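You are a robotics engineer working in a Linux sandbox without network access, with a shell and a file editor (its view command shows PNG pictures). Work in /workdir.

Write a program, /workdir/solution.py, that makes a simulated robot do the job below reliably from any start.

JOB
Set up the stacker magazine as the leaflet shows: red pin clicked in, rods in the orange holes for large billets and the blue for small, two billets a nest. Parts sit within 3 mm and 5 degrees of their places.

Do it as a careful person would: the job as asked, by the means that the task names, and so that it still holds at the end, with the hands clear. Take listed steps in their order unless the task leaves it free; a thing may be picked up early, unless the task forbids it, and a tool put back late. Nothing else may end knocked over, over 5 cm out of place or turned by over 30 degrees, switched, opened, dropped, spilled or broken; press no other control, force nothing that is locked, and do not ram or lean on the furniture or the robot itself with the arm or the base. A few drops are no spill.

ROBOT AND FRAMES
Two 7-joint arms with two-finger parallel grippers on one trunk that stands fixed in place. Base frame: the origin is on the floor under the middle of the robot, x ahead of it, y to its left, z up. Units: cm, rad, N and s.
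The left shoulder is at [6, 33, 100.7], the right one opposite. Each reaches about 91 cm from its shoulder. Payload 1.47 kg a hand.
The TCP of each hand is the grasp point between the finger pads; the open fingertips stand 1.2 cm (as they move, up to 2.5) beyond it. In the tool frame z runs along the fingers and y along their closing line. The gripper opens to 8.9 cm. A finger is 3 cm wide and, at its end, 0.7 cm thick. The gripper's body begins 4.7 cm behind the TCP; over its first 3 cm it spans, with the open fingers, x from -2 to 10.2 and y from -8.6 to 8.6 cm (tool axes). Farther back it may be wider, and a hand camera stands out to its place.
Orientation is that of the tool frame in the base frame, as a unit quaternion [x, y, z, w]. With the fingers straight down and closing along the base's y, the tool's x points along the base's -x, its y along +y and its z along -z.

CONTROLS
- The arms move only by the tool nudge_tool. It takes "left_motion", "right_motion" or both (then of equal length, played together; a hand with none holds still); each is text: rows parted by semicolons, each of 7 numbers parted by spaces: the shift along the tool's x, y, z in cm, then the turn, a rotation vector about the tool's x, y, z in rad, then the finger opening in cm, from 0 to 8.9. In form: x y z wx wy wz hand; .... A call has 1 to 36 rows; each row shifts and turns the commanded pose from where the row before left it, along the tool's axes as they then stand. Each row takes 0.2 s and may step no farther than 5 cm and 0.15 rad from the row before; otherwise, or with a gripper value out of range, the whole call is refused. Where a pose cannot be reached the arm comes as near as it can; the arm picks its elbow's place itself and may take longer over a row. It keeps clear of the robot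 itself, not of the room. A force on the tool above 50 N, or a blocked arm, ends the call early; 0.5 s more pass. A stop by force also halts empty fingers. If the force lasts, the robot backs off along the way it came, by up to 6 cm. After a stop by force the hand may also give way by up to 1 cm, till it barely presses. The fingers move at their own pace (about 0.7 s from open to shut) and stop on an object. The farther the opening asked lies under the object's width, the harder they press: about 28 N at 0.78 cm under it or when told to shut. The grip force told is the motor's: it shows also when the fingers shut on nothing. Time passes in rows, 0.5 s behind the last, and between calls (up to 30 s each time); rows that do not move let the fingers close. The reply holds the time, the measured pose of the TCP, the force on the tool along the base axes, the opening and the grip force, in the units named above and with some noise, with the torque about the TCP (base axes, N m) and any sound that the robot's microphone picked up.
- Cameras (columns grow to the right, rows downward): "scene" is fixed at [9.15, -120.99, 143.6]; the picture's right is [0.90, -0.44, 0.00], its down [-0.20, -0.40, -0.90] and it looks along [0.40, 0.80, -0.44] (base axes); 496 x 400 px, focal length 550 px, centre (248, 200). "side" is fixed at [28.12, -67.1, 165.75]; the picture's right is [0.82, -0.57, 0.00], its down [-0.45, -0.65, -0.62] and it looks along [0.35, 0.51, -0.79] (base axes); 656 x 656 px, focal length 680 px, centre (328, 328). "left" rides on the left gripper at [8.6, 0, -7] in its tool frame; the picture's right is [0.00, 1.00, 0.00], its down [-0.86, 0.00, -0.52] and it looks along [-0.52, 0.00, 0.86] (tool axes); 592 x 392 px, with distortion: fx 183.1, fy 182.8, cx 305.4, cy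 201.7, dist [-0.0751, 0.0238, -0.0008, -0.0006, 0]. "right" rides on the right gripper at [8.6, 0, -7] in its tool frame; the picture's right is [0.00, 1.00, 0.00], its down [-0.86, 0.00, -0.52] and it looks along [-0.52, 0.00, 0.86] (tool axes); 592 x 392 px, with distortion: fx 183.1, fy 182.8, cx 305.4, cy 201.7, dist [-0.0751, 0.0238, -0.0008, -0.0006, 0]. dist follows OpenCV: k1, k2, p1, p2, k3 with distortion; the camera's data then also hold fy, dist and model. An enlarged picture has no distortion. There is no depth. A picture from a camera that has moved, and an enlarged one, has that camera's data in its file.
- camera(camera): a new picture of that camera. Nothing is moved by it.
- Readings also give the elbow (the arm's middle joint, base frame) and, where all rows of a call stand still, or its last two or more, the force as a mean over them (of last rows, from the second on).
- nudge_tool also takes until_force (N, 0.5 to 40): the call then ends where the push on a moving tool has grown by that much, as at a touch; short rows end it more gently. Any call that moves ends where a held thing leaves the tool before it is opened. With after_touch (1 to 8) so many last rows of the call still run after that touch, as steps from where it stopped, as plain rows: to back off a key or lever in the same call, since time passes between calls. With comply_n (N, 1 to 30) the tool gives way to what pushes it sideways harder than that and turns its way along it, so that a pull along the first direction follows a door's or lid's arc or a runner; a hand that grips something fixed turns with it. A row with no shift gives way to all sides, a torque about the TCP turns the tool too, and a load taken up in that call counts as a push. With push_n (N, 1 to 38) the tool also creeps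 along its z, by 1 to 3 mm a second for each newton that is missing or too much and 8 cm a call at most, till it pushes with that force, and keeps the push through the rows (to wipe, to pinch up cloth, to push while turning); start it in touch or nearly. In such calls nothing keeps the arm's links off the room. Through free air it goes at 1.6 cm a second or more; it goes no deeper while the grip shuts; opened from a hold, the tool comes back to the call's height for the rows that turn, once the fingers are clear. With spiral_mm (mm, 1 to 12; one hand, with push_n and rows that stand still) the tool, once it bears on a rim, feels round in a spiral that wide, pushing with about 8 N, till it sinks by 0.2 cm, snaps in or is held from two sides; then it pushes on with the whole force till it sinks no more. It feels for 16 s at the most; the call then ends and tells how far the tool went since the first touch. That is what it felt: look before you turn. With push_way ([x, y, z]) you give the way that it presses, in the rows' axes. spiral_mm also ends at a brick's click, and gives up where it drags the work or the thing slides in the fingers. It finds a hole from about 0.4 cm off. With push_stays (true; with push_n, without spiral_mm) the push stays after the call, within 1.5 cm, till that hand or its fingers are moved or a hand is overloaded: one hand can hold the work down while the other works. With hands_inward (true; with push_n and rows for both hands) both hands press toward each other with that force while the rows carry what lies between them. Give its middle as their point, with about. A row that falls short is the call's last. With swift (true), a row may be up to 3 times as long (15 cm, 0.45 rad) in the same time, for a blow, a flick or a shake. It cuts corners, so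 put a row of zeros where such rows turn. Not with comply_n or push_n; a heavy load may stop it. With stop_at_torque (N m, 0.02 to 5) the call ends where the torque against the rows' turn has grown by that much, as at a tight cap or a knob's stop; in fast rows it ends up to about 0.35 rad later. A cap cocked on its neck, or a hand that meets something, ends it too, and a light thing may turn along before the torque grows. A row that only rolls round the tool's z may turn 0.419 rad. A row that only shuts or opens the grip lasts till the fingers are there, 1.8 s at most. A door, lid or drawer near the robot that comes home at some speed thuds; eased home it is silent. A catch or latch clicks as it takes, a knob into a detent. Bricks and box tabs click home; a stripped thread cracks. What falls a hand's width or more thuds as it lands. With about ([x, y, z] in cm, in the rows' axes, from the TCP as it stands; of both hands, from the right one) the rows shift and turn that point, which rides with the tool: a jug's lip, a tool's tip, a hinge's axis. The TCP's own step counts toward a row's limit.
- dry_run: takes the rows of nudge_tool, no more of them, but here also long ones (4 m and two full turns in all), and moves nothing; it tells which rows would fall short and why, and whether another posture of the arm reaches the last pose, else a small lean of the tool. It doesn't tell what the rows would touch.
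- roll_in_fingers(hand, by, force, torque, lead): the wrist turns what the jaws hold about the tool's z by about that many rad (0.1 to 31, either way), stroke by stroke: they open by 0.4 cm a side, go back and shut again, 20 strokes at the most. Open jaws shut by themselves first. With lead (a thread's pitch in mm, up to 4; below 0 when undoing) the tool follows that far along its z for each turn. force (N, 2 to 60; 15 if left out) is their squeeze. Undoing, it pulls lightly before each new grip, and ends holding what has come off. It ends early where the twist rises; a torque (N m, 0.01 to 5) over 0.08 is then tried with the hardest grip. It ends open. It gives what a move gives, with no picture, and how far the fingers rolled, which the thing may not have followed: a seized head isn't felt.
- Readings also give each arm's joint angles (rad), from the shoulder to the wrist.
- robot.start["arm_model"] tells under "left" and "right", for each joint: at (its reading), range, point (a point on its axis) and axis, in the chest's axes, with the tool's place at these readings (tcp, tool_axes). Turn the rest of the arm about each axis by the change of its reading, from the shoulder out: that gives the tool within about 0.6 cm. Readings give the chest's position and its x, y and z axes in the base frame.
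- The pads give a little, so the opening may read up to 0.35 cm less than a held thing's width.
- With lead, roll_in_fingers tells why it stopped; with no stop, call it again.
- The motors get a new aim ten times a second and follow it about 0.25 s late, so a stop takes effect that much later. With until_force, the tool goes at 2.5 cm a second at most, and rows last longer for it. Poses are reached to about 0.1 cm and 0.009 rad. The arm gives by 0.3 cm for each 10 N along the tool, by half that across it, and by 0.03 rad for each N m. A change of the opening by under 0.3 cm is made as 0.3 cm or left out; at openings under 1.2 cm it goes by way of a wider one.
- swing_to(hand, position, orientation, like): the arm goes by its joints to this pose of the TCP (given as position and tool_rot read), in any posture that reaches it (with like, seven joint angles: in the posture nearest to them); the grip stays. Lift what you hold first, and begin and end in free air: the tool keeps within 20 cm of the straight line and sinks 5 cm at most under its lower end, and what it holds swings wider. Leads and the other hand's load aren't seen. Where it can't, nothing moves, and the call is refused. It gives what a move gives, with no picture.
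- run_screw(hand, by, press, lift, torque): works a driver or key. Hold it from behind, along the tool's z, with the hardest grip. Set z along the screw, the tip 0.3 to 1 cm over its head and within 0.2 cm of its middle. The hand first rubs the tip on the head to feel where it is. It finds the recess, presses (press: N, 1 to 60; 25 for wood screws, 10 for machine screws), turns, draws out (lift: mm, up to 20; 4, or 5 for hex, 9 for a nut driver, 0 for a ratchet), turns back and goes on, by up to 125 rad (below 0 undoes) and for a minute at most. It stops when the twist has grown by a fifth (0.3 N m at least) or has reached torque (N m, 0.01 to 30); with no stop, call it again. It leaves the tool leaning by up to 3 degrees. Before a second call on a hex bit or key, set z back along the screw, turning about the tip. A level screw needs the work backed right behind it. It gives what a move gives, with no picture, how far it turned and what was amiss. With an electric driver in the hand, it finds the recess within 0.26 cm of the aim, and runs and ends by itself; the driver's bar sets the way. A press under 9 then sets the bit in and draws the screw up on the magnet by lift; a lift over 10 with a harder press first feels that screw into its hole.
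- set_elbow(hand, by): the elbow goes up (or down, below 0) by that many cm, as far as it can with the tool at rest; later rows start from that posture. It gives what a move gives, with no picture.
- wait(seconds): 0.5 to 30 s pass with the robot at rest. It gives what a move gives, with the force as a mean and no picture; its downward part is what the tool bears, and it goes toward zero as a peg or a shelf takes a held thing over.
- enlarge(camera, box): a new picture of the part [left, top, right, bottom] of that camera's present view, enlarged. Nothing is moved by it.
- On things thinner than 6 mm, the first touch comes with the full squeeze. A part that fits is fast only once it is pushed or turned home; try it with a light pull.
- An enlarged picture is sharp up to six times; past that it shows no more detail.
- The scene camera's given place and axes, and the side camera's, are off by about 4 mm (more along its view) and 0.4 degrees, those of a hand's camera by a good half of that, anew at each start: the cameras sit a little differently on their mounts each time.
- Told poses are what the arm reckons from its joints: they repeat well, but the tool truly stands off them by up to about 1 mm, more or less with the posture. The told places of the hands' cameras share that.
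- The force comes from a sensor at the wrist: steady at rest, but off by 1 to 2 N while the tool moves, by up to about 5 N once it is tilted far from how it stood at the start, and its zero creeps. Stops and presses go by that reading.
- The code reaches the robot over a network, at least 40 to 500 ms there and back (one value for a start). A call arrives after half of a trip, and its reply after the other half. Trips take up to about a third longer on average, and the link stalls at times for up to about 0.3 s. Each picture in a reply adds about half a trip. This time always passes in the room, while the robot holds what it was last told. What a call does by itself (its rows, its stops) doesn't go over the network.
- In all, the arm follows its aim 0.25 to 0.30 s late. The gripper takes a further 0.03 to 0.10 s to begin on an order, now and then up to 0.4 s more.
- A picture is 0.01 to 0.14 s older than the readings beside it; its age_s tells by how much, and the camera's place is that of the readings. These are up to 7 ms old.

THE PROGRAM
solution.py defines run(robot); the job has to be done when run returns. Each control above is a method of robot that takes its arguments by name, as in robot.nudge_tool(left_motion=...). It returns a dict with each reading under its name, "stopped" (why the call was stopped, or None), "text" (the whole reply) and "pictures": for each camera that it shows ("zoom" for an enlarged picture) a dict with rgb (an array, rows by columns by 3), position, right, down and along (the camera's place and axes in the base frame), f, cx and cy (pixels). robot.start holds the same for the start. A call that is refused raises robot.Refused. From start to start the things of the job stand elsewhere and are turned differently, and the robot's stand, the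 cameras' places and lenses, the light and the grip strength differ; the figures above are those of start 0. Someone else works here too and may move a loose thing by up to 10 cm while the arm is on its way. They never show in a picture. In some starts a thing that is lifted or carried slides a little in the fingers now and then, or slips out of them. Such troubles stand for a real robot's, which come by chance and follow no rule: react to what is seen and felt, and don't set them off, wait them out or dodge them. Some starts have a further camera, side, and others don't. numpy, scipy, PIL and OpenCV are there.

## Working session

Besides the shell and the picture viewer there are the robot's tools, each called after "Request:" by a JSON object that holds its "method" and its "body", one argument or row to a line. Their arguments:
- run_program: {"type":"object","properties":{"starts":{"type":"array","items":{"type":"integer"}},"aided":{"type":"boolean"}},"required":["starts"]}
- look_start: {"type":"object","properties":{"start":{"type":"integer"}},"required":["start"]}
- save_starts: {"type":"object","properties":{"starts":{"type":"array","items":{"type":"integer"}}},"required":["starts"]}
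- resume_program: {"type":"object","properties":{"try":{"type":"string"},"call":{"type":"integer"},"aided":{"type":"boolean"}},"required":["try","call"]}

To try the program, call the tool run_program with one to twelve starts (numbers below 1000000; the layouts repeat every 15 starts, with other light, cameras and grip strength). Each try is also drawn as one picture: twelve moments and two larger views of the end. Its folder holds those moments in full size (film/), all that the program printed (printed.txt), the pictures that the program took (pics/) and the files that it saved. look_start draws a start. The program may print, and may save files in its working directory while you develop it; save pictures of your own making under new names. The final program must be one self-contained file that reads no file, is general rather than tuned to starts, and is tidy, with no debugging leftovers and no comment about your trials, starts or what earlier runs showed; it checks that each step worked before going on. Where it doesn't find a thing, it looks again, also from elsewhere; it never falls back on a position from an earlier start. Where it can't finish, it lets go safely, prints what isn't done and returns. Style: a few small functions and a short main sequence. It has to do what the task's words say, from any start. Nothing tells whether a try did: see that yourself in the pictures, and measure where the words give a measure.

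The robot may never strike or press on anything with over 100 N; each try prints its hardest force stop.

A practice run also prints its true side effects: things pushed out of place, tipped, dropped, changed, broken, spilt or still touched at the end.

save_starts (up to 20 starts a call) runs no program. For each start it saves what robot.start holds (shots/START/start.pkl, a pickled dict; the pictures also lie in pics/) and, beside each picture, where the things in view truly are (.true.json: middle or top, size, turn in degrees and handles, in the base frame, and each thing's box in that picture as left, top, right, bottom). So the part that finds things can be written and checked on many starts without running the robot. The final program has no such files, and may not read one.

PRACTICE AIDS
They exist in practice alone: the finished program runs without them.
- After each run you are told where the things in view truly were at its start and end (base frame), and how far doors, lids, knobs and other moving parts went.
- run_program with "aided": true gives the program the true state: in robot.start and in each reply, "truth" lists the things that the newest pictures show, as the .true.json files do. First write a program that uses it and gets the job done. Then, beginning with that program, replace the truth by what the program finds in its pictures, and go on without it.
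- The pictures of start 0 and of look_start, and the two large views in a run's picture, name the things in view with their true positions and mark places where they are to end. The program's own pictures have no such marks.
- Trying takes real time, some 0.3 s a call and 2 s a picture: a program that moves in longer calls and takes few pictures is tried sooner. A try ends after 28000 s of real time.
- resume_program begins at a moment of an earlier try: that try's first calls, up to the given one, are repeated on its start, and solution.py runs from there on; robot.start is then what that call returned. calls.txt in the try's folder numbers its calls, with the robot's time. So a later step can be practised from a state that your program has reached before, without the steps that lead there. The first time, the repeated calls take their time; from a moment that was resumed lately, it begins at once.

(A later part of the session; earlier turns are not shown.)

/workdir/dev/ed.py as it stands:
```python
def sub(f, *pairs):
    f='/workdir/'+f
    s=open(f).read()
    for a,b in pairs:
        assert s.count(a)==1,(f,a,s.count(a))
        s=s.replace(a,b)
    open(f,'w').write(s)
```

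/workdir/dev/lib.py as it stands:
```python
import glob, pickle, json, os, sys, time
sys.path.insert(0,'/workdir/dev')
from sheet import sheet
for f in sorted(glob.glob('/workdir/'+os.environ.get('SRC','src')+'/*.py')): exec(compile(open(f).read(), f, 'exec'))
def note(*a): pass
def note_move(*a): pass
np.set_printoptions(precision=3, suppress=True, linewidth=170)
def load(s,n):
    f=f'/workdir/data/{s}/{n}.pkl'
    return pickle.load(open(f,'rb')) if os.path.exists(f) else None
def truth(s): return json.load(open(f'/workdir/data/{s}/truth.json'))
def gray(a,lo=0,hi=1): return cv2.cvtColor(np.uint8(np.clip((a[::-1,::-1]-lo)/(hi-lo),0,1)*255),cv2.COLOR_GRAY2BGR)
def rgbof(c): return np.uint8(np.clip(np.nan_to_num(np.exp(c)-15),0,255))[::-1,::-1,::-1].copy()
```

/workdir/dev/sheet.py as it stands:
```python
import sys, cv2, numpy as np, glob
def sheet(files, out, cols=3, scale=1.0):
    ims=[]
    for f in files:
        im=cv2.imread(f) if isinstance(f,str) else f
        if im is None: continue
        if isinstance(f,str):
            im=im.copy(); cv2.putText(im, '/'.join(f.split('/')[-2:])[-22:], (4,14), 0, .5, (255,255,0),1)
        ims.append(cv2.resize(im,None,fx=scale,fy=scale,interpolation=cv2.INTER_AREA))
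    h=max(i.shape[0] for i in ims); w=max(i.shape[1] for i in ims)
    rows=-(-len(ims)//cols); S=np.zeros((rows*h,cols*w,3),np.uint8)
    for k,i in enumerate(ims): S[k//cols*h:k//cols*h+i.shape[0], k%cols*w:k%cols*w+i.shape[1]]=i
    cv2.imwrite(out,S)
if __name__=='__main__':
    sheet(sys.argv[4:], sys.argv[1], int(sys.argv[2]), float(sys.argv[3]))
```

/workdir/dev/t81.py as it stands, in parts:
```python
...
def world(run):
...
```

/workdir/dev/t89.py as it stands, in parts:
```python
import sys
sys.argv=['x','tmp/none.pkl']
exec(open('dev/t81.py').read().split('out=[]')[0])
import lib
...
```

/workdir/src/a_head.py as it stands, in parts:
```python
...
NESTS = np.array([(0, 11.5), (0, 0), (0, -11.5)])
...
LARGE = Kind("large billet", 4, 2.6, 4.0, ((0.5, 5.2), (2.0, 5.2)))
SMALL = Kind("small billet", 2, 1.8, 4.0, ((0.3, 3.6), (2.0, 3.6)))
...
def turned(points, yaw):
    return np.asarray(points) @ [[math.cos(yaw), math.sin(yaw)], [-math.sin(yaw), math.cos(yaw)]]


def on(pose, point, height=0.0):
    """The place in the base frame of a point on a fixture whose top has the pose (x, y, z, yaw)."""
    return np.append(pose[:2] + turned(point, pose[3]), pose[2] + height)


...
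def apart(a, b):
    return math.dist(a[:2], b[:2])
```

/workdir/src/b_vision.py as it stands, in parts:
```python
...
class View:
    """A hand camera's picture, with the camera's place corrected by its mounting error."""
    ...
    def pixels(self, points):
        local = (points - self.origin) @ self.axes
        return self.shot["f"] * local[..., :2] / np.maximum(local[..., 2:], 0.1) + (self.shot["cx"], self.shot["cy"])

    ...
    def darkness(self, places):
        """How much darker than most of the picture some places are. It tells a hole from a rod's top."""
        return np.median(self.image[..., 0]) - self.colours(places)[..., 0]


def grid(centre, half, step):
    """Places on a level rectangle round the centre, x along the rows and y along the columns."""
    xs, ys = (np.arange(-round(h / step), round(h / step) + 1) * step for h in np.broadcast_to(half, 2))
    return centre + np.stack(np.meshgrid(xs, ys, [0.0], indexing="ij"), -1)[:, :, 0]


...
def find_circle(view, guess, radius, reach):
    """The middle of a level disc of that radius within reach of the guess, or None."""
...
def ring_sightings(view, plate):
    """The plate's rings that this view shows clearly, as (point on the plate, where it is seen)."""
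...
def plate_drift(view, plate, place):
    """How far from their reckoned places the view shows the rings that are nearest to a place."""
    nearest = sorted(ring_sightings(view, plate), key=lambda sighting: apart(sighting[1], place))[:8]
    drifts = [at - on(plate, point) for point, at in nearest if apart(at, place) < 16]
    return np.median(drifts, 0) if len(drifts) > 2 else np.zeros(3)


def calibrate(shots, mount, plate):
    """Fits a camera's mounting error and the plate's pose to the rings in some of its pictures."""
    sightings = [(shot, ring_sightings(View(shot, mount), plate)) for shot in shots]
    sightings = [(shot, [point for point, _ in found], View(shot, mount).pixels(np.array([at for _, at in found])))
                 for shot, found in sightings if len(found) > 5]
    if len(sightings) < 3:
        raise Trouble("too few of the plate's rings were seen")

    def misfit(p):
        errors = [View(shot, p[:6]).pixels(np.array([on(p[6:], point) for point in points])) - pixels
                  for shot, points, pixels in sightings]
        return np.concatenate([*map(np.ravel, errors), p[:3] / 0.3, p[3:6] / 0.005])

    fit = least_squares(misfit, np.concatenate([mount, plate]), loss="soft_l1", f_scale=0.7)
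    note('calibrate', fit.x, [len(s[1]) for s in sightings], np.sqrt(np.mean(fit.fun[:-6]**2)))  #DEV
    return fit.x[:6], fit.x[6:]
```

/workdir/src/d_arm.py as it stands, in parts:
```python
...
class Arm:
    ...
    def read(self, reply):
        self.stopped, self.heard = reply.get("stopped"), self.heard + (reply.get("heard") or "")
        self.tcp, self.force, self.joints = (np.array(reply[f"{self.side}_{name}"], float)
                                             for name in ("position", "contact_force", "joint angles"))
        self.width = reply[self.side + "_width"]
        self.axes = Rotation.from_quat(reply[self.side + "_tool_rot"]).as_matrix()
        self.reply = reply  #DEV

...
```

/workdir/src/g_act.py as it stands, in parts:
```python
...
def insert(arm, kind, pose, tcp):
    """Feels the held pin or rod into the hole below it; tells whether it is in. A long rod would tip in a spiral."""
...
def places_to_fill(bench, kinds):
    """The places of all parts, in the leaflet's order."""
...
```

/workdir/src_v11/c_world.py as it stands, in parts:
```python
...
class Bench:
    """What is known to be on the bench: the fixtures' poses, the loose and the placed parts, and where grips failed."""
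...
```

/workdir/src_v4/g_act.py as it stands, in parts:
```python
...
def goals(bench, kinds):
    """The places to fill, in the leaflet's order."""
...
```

```bash
cd /workdir && for n in 005 010 014 028 604 596 581; do python -c "
import json; j=json.load(open('runs/049_start447/pics/${n}_zoom.json')); print({k:v for k,v in j.items() if k not in('right','down','along')})"; done; cat runs/049_start447/pics/000_left.json; echo; cat runs/049_start447/pics/000_right.json; echo; python - <<'EOF'
import pickle,numpy as np,sys
sys.path.insert(0,'dev')
from lib import *
K=pickle.load(open('tmp/k1.pkl','rb'))
for k in (('447','right'),('447','left'),('402','right')):
    m,p,S=K[k]
    for s,pts,pix in S:
        # pose of each picture on its own, with the true plate
        P=np.array([on(np.array([72,1.5,77.2,0]),a) for a in pts])
        s=dict(s,rgb=np.zeros((2,2,3)))
        f=least_squares(lambda q:(View(s,q).pixels(P)-pix).ravel(),np.zeros(6))
        print(k,s['position'].round(1),f.x[:3].round(2),(f.x[3:]*1000).round(0),np.sqrt(np.mean(f.fun**2)).round(2))
EOF
```

```text
{'position': [65.9, 18.99, 117.11], 'f': 290.7, 'cx': 295.9, 'cy': 196.7, 'age_s': 0.122}
{'position': [65.88, -19.07, 117.08], 'f': 290.7, 'cx': 295.9, 'cy': 196.7, 'age_s': 0.112}
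{'position': [72.31, -9.78, 101.58], 'f': 339.2, 'cx': 296.1, 'cy': 199.1, 'age_s': 0.126}
{'position': [68.96, 3.51, 101.67], 'f': 339.2, 'cx': 296.1, 'cy': 199.1, 'age_s': 0.123}
{'position': [74.33, -7.74, 101.44], 'f': 339.2, 'cx': 296.1, 'cy': 199.1, 'age_s': 0.097}
{'position': [71.42, 1.36, 102.17], 'f': 339.2, 'cx': 296.1, 'cy': 199.1, 'age_s': 0.126}
{'position': [74.43, 10.43, 101.48], 'f': 339.2, 'cx': 296.1, 'cy': 199.1, 'age_s': 0.115}
{"position": [17.42, 54.48, 115.98], "right": [0.0019, 1.0, -0.0], "down": [0.8558, -0.0016, 0.5174], "along": [0.5174, -0.001, -0.8558], "f": 183.1, "cx": 305.4, "cy": 201.7, "fy": 182.8, "dist": [-0.0751, 0.0238, -0.0008, -0.0006, 0], "model": "radial", "age_s": 0.119}
{"position": [34.91, -15.77, 106.24], "right": [0.0013, 1.0, -0.0002], "down": [0.8558, -0.001, 0.5174], "along": [0.5174, -0.0007, -0.8558], "f": 183.1, "cx": 305.4, "cy": 201.7, "fy": 182.8, "dist": [-0.0751, 0.0238, -0.0008, -0.0006, 0], "model": "radial", "age_s": 0.122}
('447', 'right') [ 65.9 -19.1 117.1] [-0.17  0.16 -0.13] [-0. -0. -3.] 0.07
('447', 'right') [ 72.3  -9.8 101.6] [-0.09  0.48 -0.18] [13. -6. -3.] 0.15
('447', 'right') [ 70.4  -5.5 102.6] [-0.38  0.2  -0.15] [ 0. -1. -6.] 0.17
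('447', 'right') [ 68.8  -1.2 101.6] [-0.41  0.14 -0.16] [-2. 11. -1.] 0.14
('447', 'left') [ 65.9  19.  117.1] [-0.01  0.09 -0.19] [-1. -2.  1.] 0.08
('447', 'left') [ 69.    3.5 101.7] [ 0.19 -0.   -0.13] [-4. -4. -0.] 0.15
('447', 'left') [ 70.5   7.9 102.7] [-0.03  0.12 -0.23] [ 1. -1. -0.] 0.13
('447', 'left') [ 72.3  12.2 101.7] [ 0.05  0.07 -0.23] [ 5. -4. -3.] 0.18
('402', 'right') [ 65.9 -19.  117. ] [-0.09 -0.15  0.49] [-3.  0. -3.] 0.08
('402', 'right') [ 72.2  -9.2 102.9] [0.04 0.02 0.45] [ 2. -3. -4.] 0.14
('402', 'right') [ 70.2  -5.1 104. ] [-0.23 -0.34  0.51] [-8. -1. -4.] 0.13
('402', 'right') [ 68.4  -0.7 103. ] [-0.29 -0.53  0.55] [-8. 11. -3.] 0.17
```

```bash
cd /workdir && cat > dev/t92.py <<'EOF'
# pixel data of dev runs: calibration sightings, and rings + rod tops in later pictures before any billet
from lib import *
import re
out={}
for r in sys.argv[2:]:
    fs=sorted(glob.glob(r+'/s*.pkl'),key=lambda f:int(re.findall(r's(\d+)\.pkl',f)[0]))
    if len(fs)<40 or not os.path.exists(r+'/bench.pkl'): continue
    L=open(r+'/log.txt').read()
    m=re.search(r'MOVE \w+ (large|small)',L); last=int(re.findall(r'#(\d+) ',L[:m.start()] if m else L)[-1])
    plate=pickle.load(open(r+'/bench.pkl','rb'))['plate']
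    D=[(int(re.findall(r's(\d+)\.pkl',f)[0]),pickle.load(open(f,'rb'))) for f in fs]
    mounts={d['side']:d['mount'] for n,d in D}
    def rings(d):
        v=View(d,mounts[d['side']]); f=ring_sightings(v,plate)
        return ({k:d[k] for k in('position','right','down','along','f','cx','cy')},np.array([a for a,_ in f]),v.pixels(np.array([a for _,a in f])) if f else None)
    cal={s:[rings(d) for n,d in D[:8] if d['side']==s] for s in mounts}
    b=Bench(plate); goals=list(places_to_fill(b,[LARGE,SMALL,LARGE])); T=[]
    for n,d in D[18:]:
        if n>last or d['position'][2]>103 or d['along'][2]>-0.95 or d['width']<1.6: continue
        v=View(d,mounts[d['side']])
        for k in range(3):
            if apart(goals[13+k].top,v.origin)<6:
                tops=[find_circle(v,g.top,0.6,0.5) for g in goals[1+4*k:5+4*k]]
                if all(t is not None and np.quantile(v.darkness(grid(t,0.25,0.05)),0.85)<0.9 for t in tops): T.append((d['side'],k,rings(d),v.pixels(np.array(tops))))
    out[r]=(plate,cal,T); print(r,len(T),flush=True)
pickle.dump(out,open(sys.argv[1],'wb'))
EOF
ls -d runs/02[5789]_* runs/03[34]_* runs/046_* | wc -l; time (python dev/t92.py tmp/m1.pkl runs/027_* runs/029_* runs/03[34]_* runs/025_* > tmp/c1.txt 2>&1 & python dev/t92.py tmp/m2.pkl runs/028_* runs/046_* runs/023_* runs/024_* > tmp/c2.txt 2>&1; wait); cat tmp/c1.txt tmp/c2.txt | tr '\n' ' '
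```

```text
49
runs/027_start100 3 runs/027_start101 3 runs/027_start102 3 runs/027_start103 1 runs/027_start104 3 runs/027_start105 2 runs/027_start106 2 runs/027_start107 3 runs/027_start108 2 runs/027_start109 3 runs/029_start122 2 runs/029_start125 2 runs/029_start127 3 runs/029_start128 3 runs/029_start129 3 runs/029_start130 3 runs/029_start134 3 runs/029_start136 2 runs/029_start140 3 runs/029_start155 3 runs/034_start226 2 runs/034_start302 3 runs/034_start305 2 runs/034_start307 3 runs/025_start67 3 runs/025_start68 5 runs/025_start69 3 runs/025_start70 4 runs/025_start71 2 runs/025_start72 2 runs/028_start110 0 runs/028_start111 3 runs/028_start112 2 runs/028_start113 2 runs/028_start114 2 runs/028_start115 2 runs/028_start116 3 runs/028_start117 3 runs/028_start118 1 runs/028_start119 2 runs/028_start120 2 runs/028_start121 3 runs/046_start412 2 runs/046_start419 1 runs/046_start423 1 runs/046_start424 4 runs/046_start427 0 runs/046_start435 1 runs/023_start52 3 runs/023_start53 3 runs/023_start55 2 runs/023_start56 3 runs/023_start57 3 runs/023_start58 1 runs/024_start60 4 runs/024_start61 0 runs/024_start62 1 runs/024_start63 1 runs/024_start64 1 runs/024_start66 10 
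real	1m42.738s
user	2m40.034s
sys	0m7.359s
```

```bash
cd /workdir && cat > dev/t93.py <<'EOF'
from lib import *
K=pickle.load(open('tmp/m1.pkl','rb')); K.update(pickle.load(open('tmp/m2.pkl','rb')))
Z=np.zeros((2,2,3))
def cam(s,m,tilt=(0,0),c=None):
    axes=np.column_stack([s['right'],s['down'],s['along']]); return s['position']+axes@m[:3],axes@Rotation.from_rotvec(m[3:6]).as_matrix()
def px(s,m,P):
    o,A=cam(s,m); l=(P-o)@A; return s['f']*l[:,:2]/l[:,2:]+(s['cx'],s['cy'])
def back(s,m,pix,h):
    o,A=cam(s,m); r=np.c_[(pix-(s['cx'],s['cy']))/s['f'],np.ones(len(pix))]@A.T; return o+r*(h-o[2])/r[:,2:]
def P3(pl,pts,tilt=(0,0)):
    P=np.c_[pl[:2]+turned(pts,pl[3]),np.full(len(pts),pl[2])]; P[:,2]+=pts@tilt; return P
def fit(cal,plate,pt=.3,pr=.005,tilt=1e-7,joint=False,nuis=None):
    groups=[list(cal)] if joint else [[s] for s in cal]; M={};PL=[]
    for g in groups:
        pics=[(i,x) for i,s in enumerate(g) for x in cal[s] if len(x[1])>5]
        prior=np.concatenate([np.r_[[pt]*3,np.broadcast_to(pr,3),tilt,tilt] for _ in g]+([np.r_[[nuis[0]]*3,[nuis[1]]*3] for _ in pics] if nuis else []))
        def mis(p):
            q=p[4:]*prior
            e=[px(s,q[8*i:8*i+6]+(q[8*len(g)+6*j:][:6] if nuis else 0),P3(p[:4],pts,q[8*i+6:8*i+8]))-pix for j,(i,(s,pts,pix)) in enumerate(pics)]
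            return np.concatenate([*[x.ravel()*(1/0.2 if nuis else 1) for x in e],p[4:]])
        f=least_squares(mis,np.r_[plate,np.zeros(len(prior))],loss='soft_l1',f_scale=3 if nuis else 0.7)
        q=f.x[4:]*prior; PL.append(f.x[:4])
        for i,s in enumerate(g): M[s]=q[8*i:8*i+6]
    return M,np.mean(PL,0)
V=dict(now={},tight=dict(pr=.0015),tight2=dict(pr=.0008),tightboth=dict(pr=.0015,pt=.1),tilt=dict(tilt=.005),tilt_tight=dict(tilt=.003,pr=.0015),joint=dict(joint=True),nuis=dict(nuis=(.04,.002),pt=.2,pr=.003),nuistilt=dict(nuis=(.03,.001),pt=.2,pr=.003,tilt=.003))
for name in sys.argv[1:]:
    E=[];PP=[];D=[]
    for r,(plate,cal,T) in K.items():
        M,pl=fit(cal,plate,**V[name]); PP.append([pl[0]-72,(pl[1]-1.5+2.5)%5-2.5,pl[2]-77.2,pl[3]*10])
        for side,k,(s,pts,pix),tops in T:
            if len(pts)<3: continue
            at=back(s,M[side],pix,pl[2]); nest=on(pl,NESTS[k]); o=np.argsort([apart(a,nest) for a in at])[:8]
            drift=np.median((at-P3(pl,pts))[o],0); D.append(drift[:2])
            E.append((back(s,M[side],tops,pl[2]+7).mean(0)-nest-drift)[:2])
    E=np.array(E)*10; PP=np.array(PP); n=np.linalg.norm(E,axis=1)
    print('%-10s n%d rods-vs-rings mean %s rms %.2f p90 %.2f max %.2f | drift rms %.2f | plate sd %s max %s'%(name,len(E),E.mean(0).round(2),np.sqrt(np.mean(n**2)),np.quantile(n,.9),n.max(),10*np.sqrt(np.mean(np.sum(np.square(D),1))),PP.std(0).round(3),np.abs(PP).max(0).round(2)),flush=True)
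EOF
time (python dev/t93.py now tight tight2 tightboth nuis > tmp/c1.txt 2>&1 & python dev/t93.py tilt tilt_tight joint nuistilt > tmp/c2.txt 2>&1; wait); cat tmp/c1.txt tmp/c2.txt
```

```text
now        n147 rods-vs-rings mean [ 0.06 -0.1 ] rms 0.41 p90 0.68 max 1.27 | drift rms 0.80 | plate sd [0.042 0.045 0.07  0.035] max [0.14 0.13 0.26 0.13]
tight      n147 rods-vs-rings mean [ 0.06 -0.1 ] rms 0.37 p90 0.54 max 1.17 | drift rms 0.75 | plate sd [0.04  0.044 0.069 0.026] max [0.13 0.12 0.26 0.08]
tight2     n147 rods-vs-rings mean [ 0.05 -0.1 ] rms 0.37 p90 0.53 max 1.09 | drift rms 0.73 | plate sd [0.039 0.044 0.069 0.021] max [0.12 0.11 0.26 0.06]
tightboth  n147 rods-vs-rings mean [ 0.06 -0.1 ] rms 0.36 p90 0.55 max 0.95 | drift rms 0.75 | plate sd [0.039 0.044 0.069 0.025] max [0.13 0.12 0.25 0.08]
nuis       n147 rods-vs-rings mean [ 0.04 -0.1 ] rms 0.38 p90 0.61 max 0.82 | drift rms 0.77 | plate sd [0.037 0.041 0.134 0.017] max [0.13 0.11 0.31 0.04]
tilt       n147 rods-vs-rings mean [ 0.06 -0.1 ] rms 0.41 p90 0.67 max 1.31 | drift rms 0.80 | plate sd [0.042 0.045 0.069 0.036] max [0.14 0.13 0.25 0.12]
tilt_tight n147 rods-vs-rings mean [ 0.06 -0.1 ] rms 0.37 p90 0.54 max 1.18 | drift rms 0.75 | plate sd [0.04  0.044 0.068 0.026] max [0.13 0.12 0.25 0.08]
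joint      n147 rods-vs-rings mean [ 0.03 -0.09] rms 0.41 p90 0.63 max 0.91 | drift rms 0.63 | plate sd [0.038 0.05  0.095 0.032] max [0.1  0.18 0.27 0.1 ]
nuistilt   n147 rods-vs-rings mean [ 0.05 -0.08] rms 0.33 p90 0.52 max 0.86 | drift rms 0.73 | plate sd [0.038 0.044 0.094 0.018] max [0.12 0.12 0.25 0.05]
real	0m22.571s
user	0m42.168s
sys	0m0.241s
```

```bash
cd /workdir && cat > dev/t94.py <<'EOF'
import sys
sys.argv=['x','tmp/none.pkl']
src=open('dev/t81.py').read().split('out=[]')[0]; exec(src)
import lib
code=open('src/b_vision.py').read(); code=code[code.index('def calibrate'):]
for pt,pr in ((.3,.005),(.15,.0015),(.12,.001),(.1,.0007)):
    exec(code.replace('/ 0.3,','/ %f,'%pt).replace('/ 0.005]','/ %f]'%pr),lib.__dict__); calibrate=lib.calibrate
    for r in ('049_start447','035_start402'):
        b,M,nums,shot=world('runs/'+r+'/pics/')
        goals=list(places_to_fill(b,[LARGE,SMALL,LARGE])); g=goals[-1]
        last=[n for n in nums[-8:] if apart(shot(n)['position'],g.top)<6][-1]
        sight=[n for n in nums[12:26] if apart(shot(n)['position'],shot(last)['position'])<0.4]
        drift=plate_drift(View(shot(sight[0]),M['right']),b.plate,g.top)
        c=find_circle(View(shot(last),M['right']),g.top,2.6,0.8)
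        print(pt,pr,r,b.plate,M['right'][:3].round(2),(M['right'][3:]*1000).round(0),'drift',drift[:2],'offset',(c-g.top-drift)[:2].round(2),flush=True)
EOF
python dev/t94.py
```

```text
0.3 0.005 049_start447 [72.094  1.396 77.291 -0.012] [-0.01 -0.25 -0.27] [-18.  -6.  20.] drift [0.   0.09] offset [-0.06 -0.09]
0.3 0.005 035_start402 [72.076  1.407 77.341 -0.006] [ 0.07 -0.51  0.37] [-13.  -1.   7.] drift [ 0.06 -0.06] offset [-0.02 -0.03]
0.15 0.0015 049_start447 [72.074  1.406 77.243 -0.009] [-0.15  0.02 -0.24] [-7. -1. 11.] drift [-0.03  0.09] offset [-0.14 -0.13]
0.15 0.0015 035_start402 [72.061  1.415 77.336 -0.004] [-0.   -0.32  0.34] [-6.  1.  2.] drift [ 0.03 -0.09] offset [-0.07 -0.05]
0.12 0.001 049_start447 [72.065  1.412 77.225 -0.007] [-0.2   0.12 -0.22] [-3. -0.  7.] drift [-0.03  0.09] offset [-0.18 -0.15]
0.12 0.001 035_start402 [72.06   1.415 77.339 -0.003] [-0.02 -0.24  0.34] [-4.  1.  0.] drift [ 0.03 -0.09] offset [-0.1  -0.07]
0.1 0.0007 049_start447 [72.053  1.418 77.22  -0.005] [-0.21  0.19 -0.22] [-1.  0.  4.] drift [-0.03  0.06] offset [-0.21 -0.14]
0.1 0.0007 035_start402 [72.063  1.417 77.346 -0.003] [-0.01 -0.19  0.33] [-2.  1.  0.] drift [ 0.   -0.09] offset [-0.09 -0.09]
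```

```bash
cd /workdir && sed -i "s/V=dict(now={},/V=dict(now={},a=dict(pt=.12,pr=.001),b=dict(pt=.1,pr=.0007),c=dict(pt=.06,pr=.0007),/" dev/t93.py && python dev/t93.py a b c && python - <<'EOF'
import sys; sys.path.insert(0,'dev')
from ed import sub
sub('src/b_vision.py',('''        return np.concatenate([*map(np.ravel, errors), p[:3] / 0.3, p[3:6] / 0.005])
''','''        # The error is held small, or it would also take up what the arm itself is off by.
        return np.concatenate([*map(np.ravel, errors), p[:3] / 0.12, p[3:6] / 0.001])
'''))
EOF
python dev/build.py final && awk 'length>120' solution.py | wc -l && python -m pyflakes solution.py 2>&1 | head; grep -n "note\|DEV\|pickle" solution.py | head; rm -rf src_v12; cp -r src src_v12; cp solution.py tmp/solution_v12_final.py; diff tmp/solution_v11_final.py solution.py
```

```text
a          n147 rods-vs-rings mean [ 0.05 -0.1 ] rms 0.36 p90 0.53 max 0.95 | drift rms 0.74 | plate sd [0.039 0.044 0.069 0.022] max [0.13 0.11 0.25 0.07]
b          n147 rods-vs-rings mean [ 0.04 -0.1 ] rms 0.36 p90 0.53 max 0.85 | drift rms 0.73 | plate sd [0.039 0.044 0.069 0.02 ] max [0.12 0.11 0.24 0.06]
c          n147 rods-vs-rings mean [ 0.04 -0.09] rms 0.35 p90 0.53 max 0.77 | drift rms 0.74 | plate sd [0.039 0.044 0.072 0.02 ] max [0.13 0.11 0.23 0.06]
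1497 lines
0
python3.13: No module named pyflakes
369:    def note_placed(self, goals):
1380:        bench.note_placed(goals)
30c30
< HOLE_DEPTH, RACK_DEPTH, PIN_SHAFT = 2.0, 2.1, 1.8
---
> HOLE_DEPTH, RACK_DEPTH, PIN_SHAFT, CHAMFER = 2.0, 2.1, 1.8, 0.1
145a146,149
>     def darkness(self, places):
>         """How much darker than most of the picture some places are. It tells a hole from a rod's top."""
>         return np.median(self.image[..., 0]) - self.colours(places)[..., 0]
> 
241c245
<     good = score.max() > least and share > 0.55 and -0.04 - radius / 25 < seen_radius - radius < 0.13
---
>     good = score.max() > least and share > 0.55 and -CHAMFER - 0.03 - radius / 150 < seen_radius - radius < 0.13
319c323,324
<         return np.concatenate([*map(np.ravel, errors), p[:3] / 0.3, p[3:6] / 0.005])
---
>         # The error is held small, or it would also take up what the arm itself is off by.
>         return np.concatenate([*map(np.ravel, errors), p[:3] / 0.12, p[3:6] / 0.001])
1011c1016
<     """Parts that stand on a floor, or so far above it, as (score, part). Holes look like rods' tops but are black."""
---
>     """Parts that stand on a floor, or so far above it, as (score, part)."""
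1014,1015c1019
<     maps = [circle_map(view, places, step, kind.radius - 0.03) *
<             (view.colours(places)[..., 0] > np.median(view.image[..., 0]) - 0.6) for view in views]
---
>     maps = [circle_map(view, places, step, kind.radius - 0.03) * (view.darkness(places) < 0.6) for view in views]
1134c1138,1140
<     return None if top is None else replace(part, top=top)
---
>     if top is None or part.kind is ROD and np.quantile(view.darkness(grid(top, 0.25, 0.05)), 0.85) > 0.9:
>         return None
>     return replace(part, top=top)
1162c1168
< def examine(arm, bench, part):
---
> def examine(bench, move):
1163a1170
>     arm, part = move.arm, move.part
1168c1175
<         bench.failed.append(part.middle)
---
>         bench.failed += [part.middle, move.grip_tcp]
1196a1204
>             bench.failed.append(tcp)
1309c1317
<         part = examine(arm, bench, move.part)
---
>         part = examine(bench, move)
```

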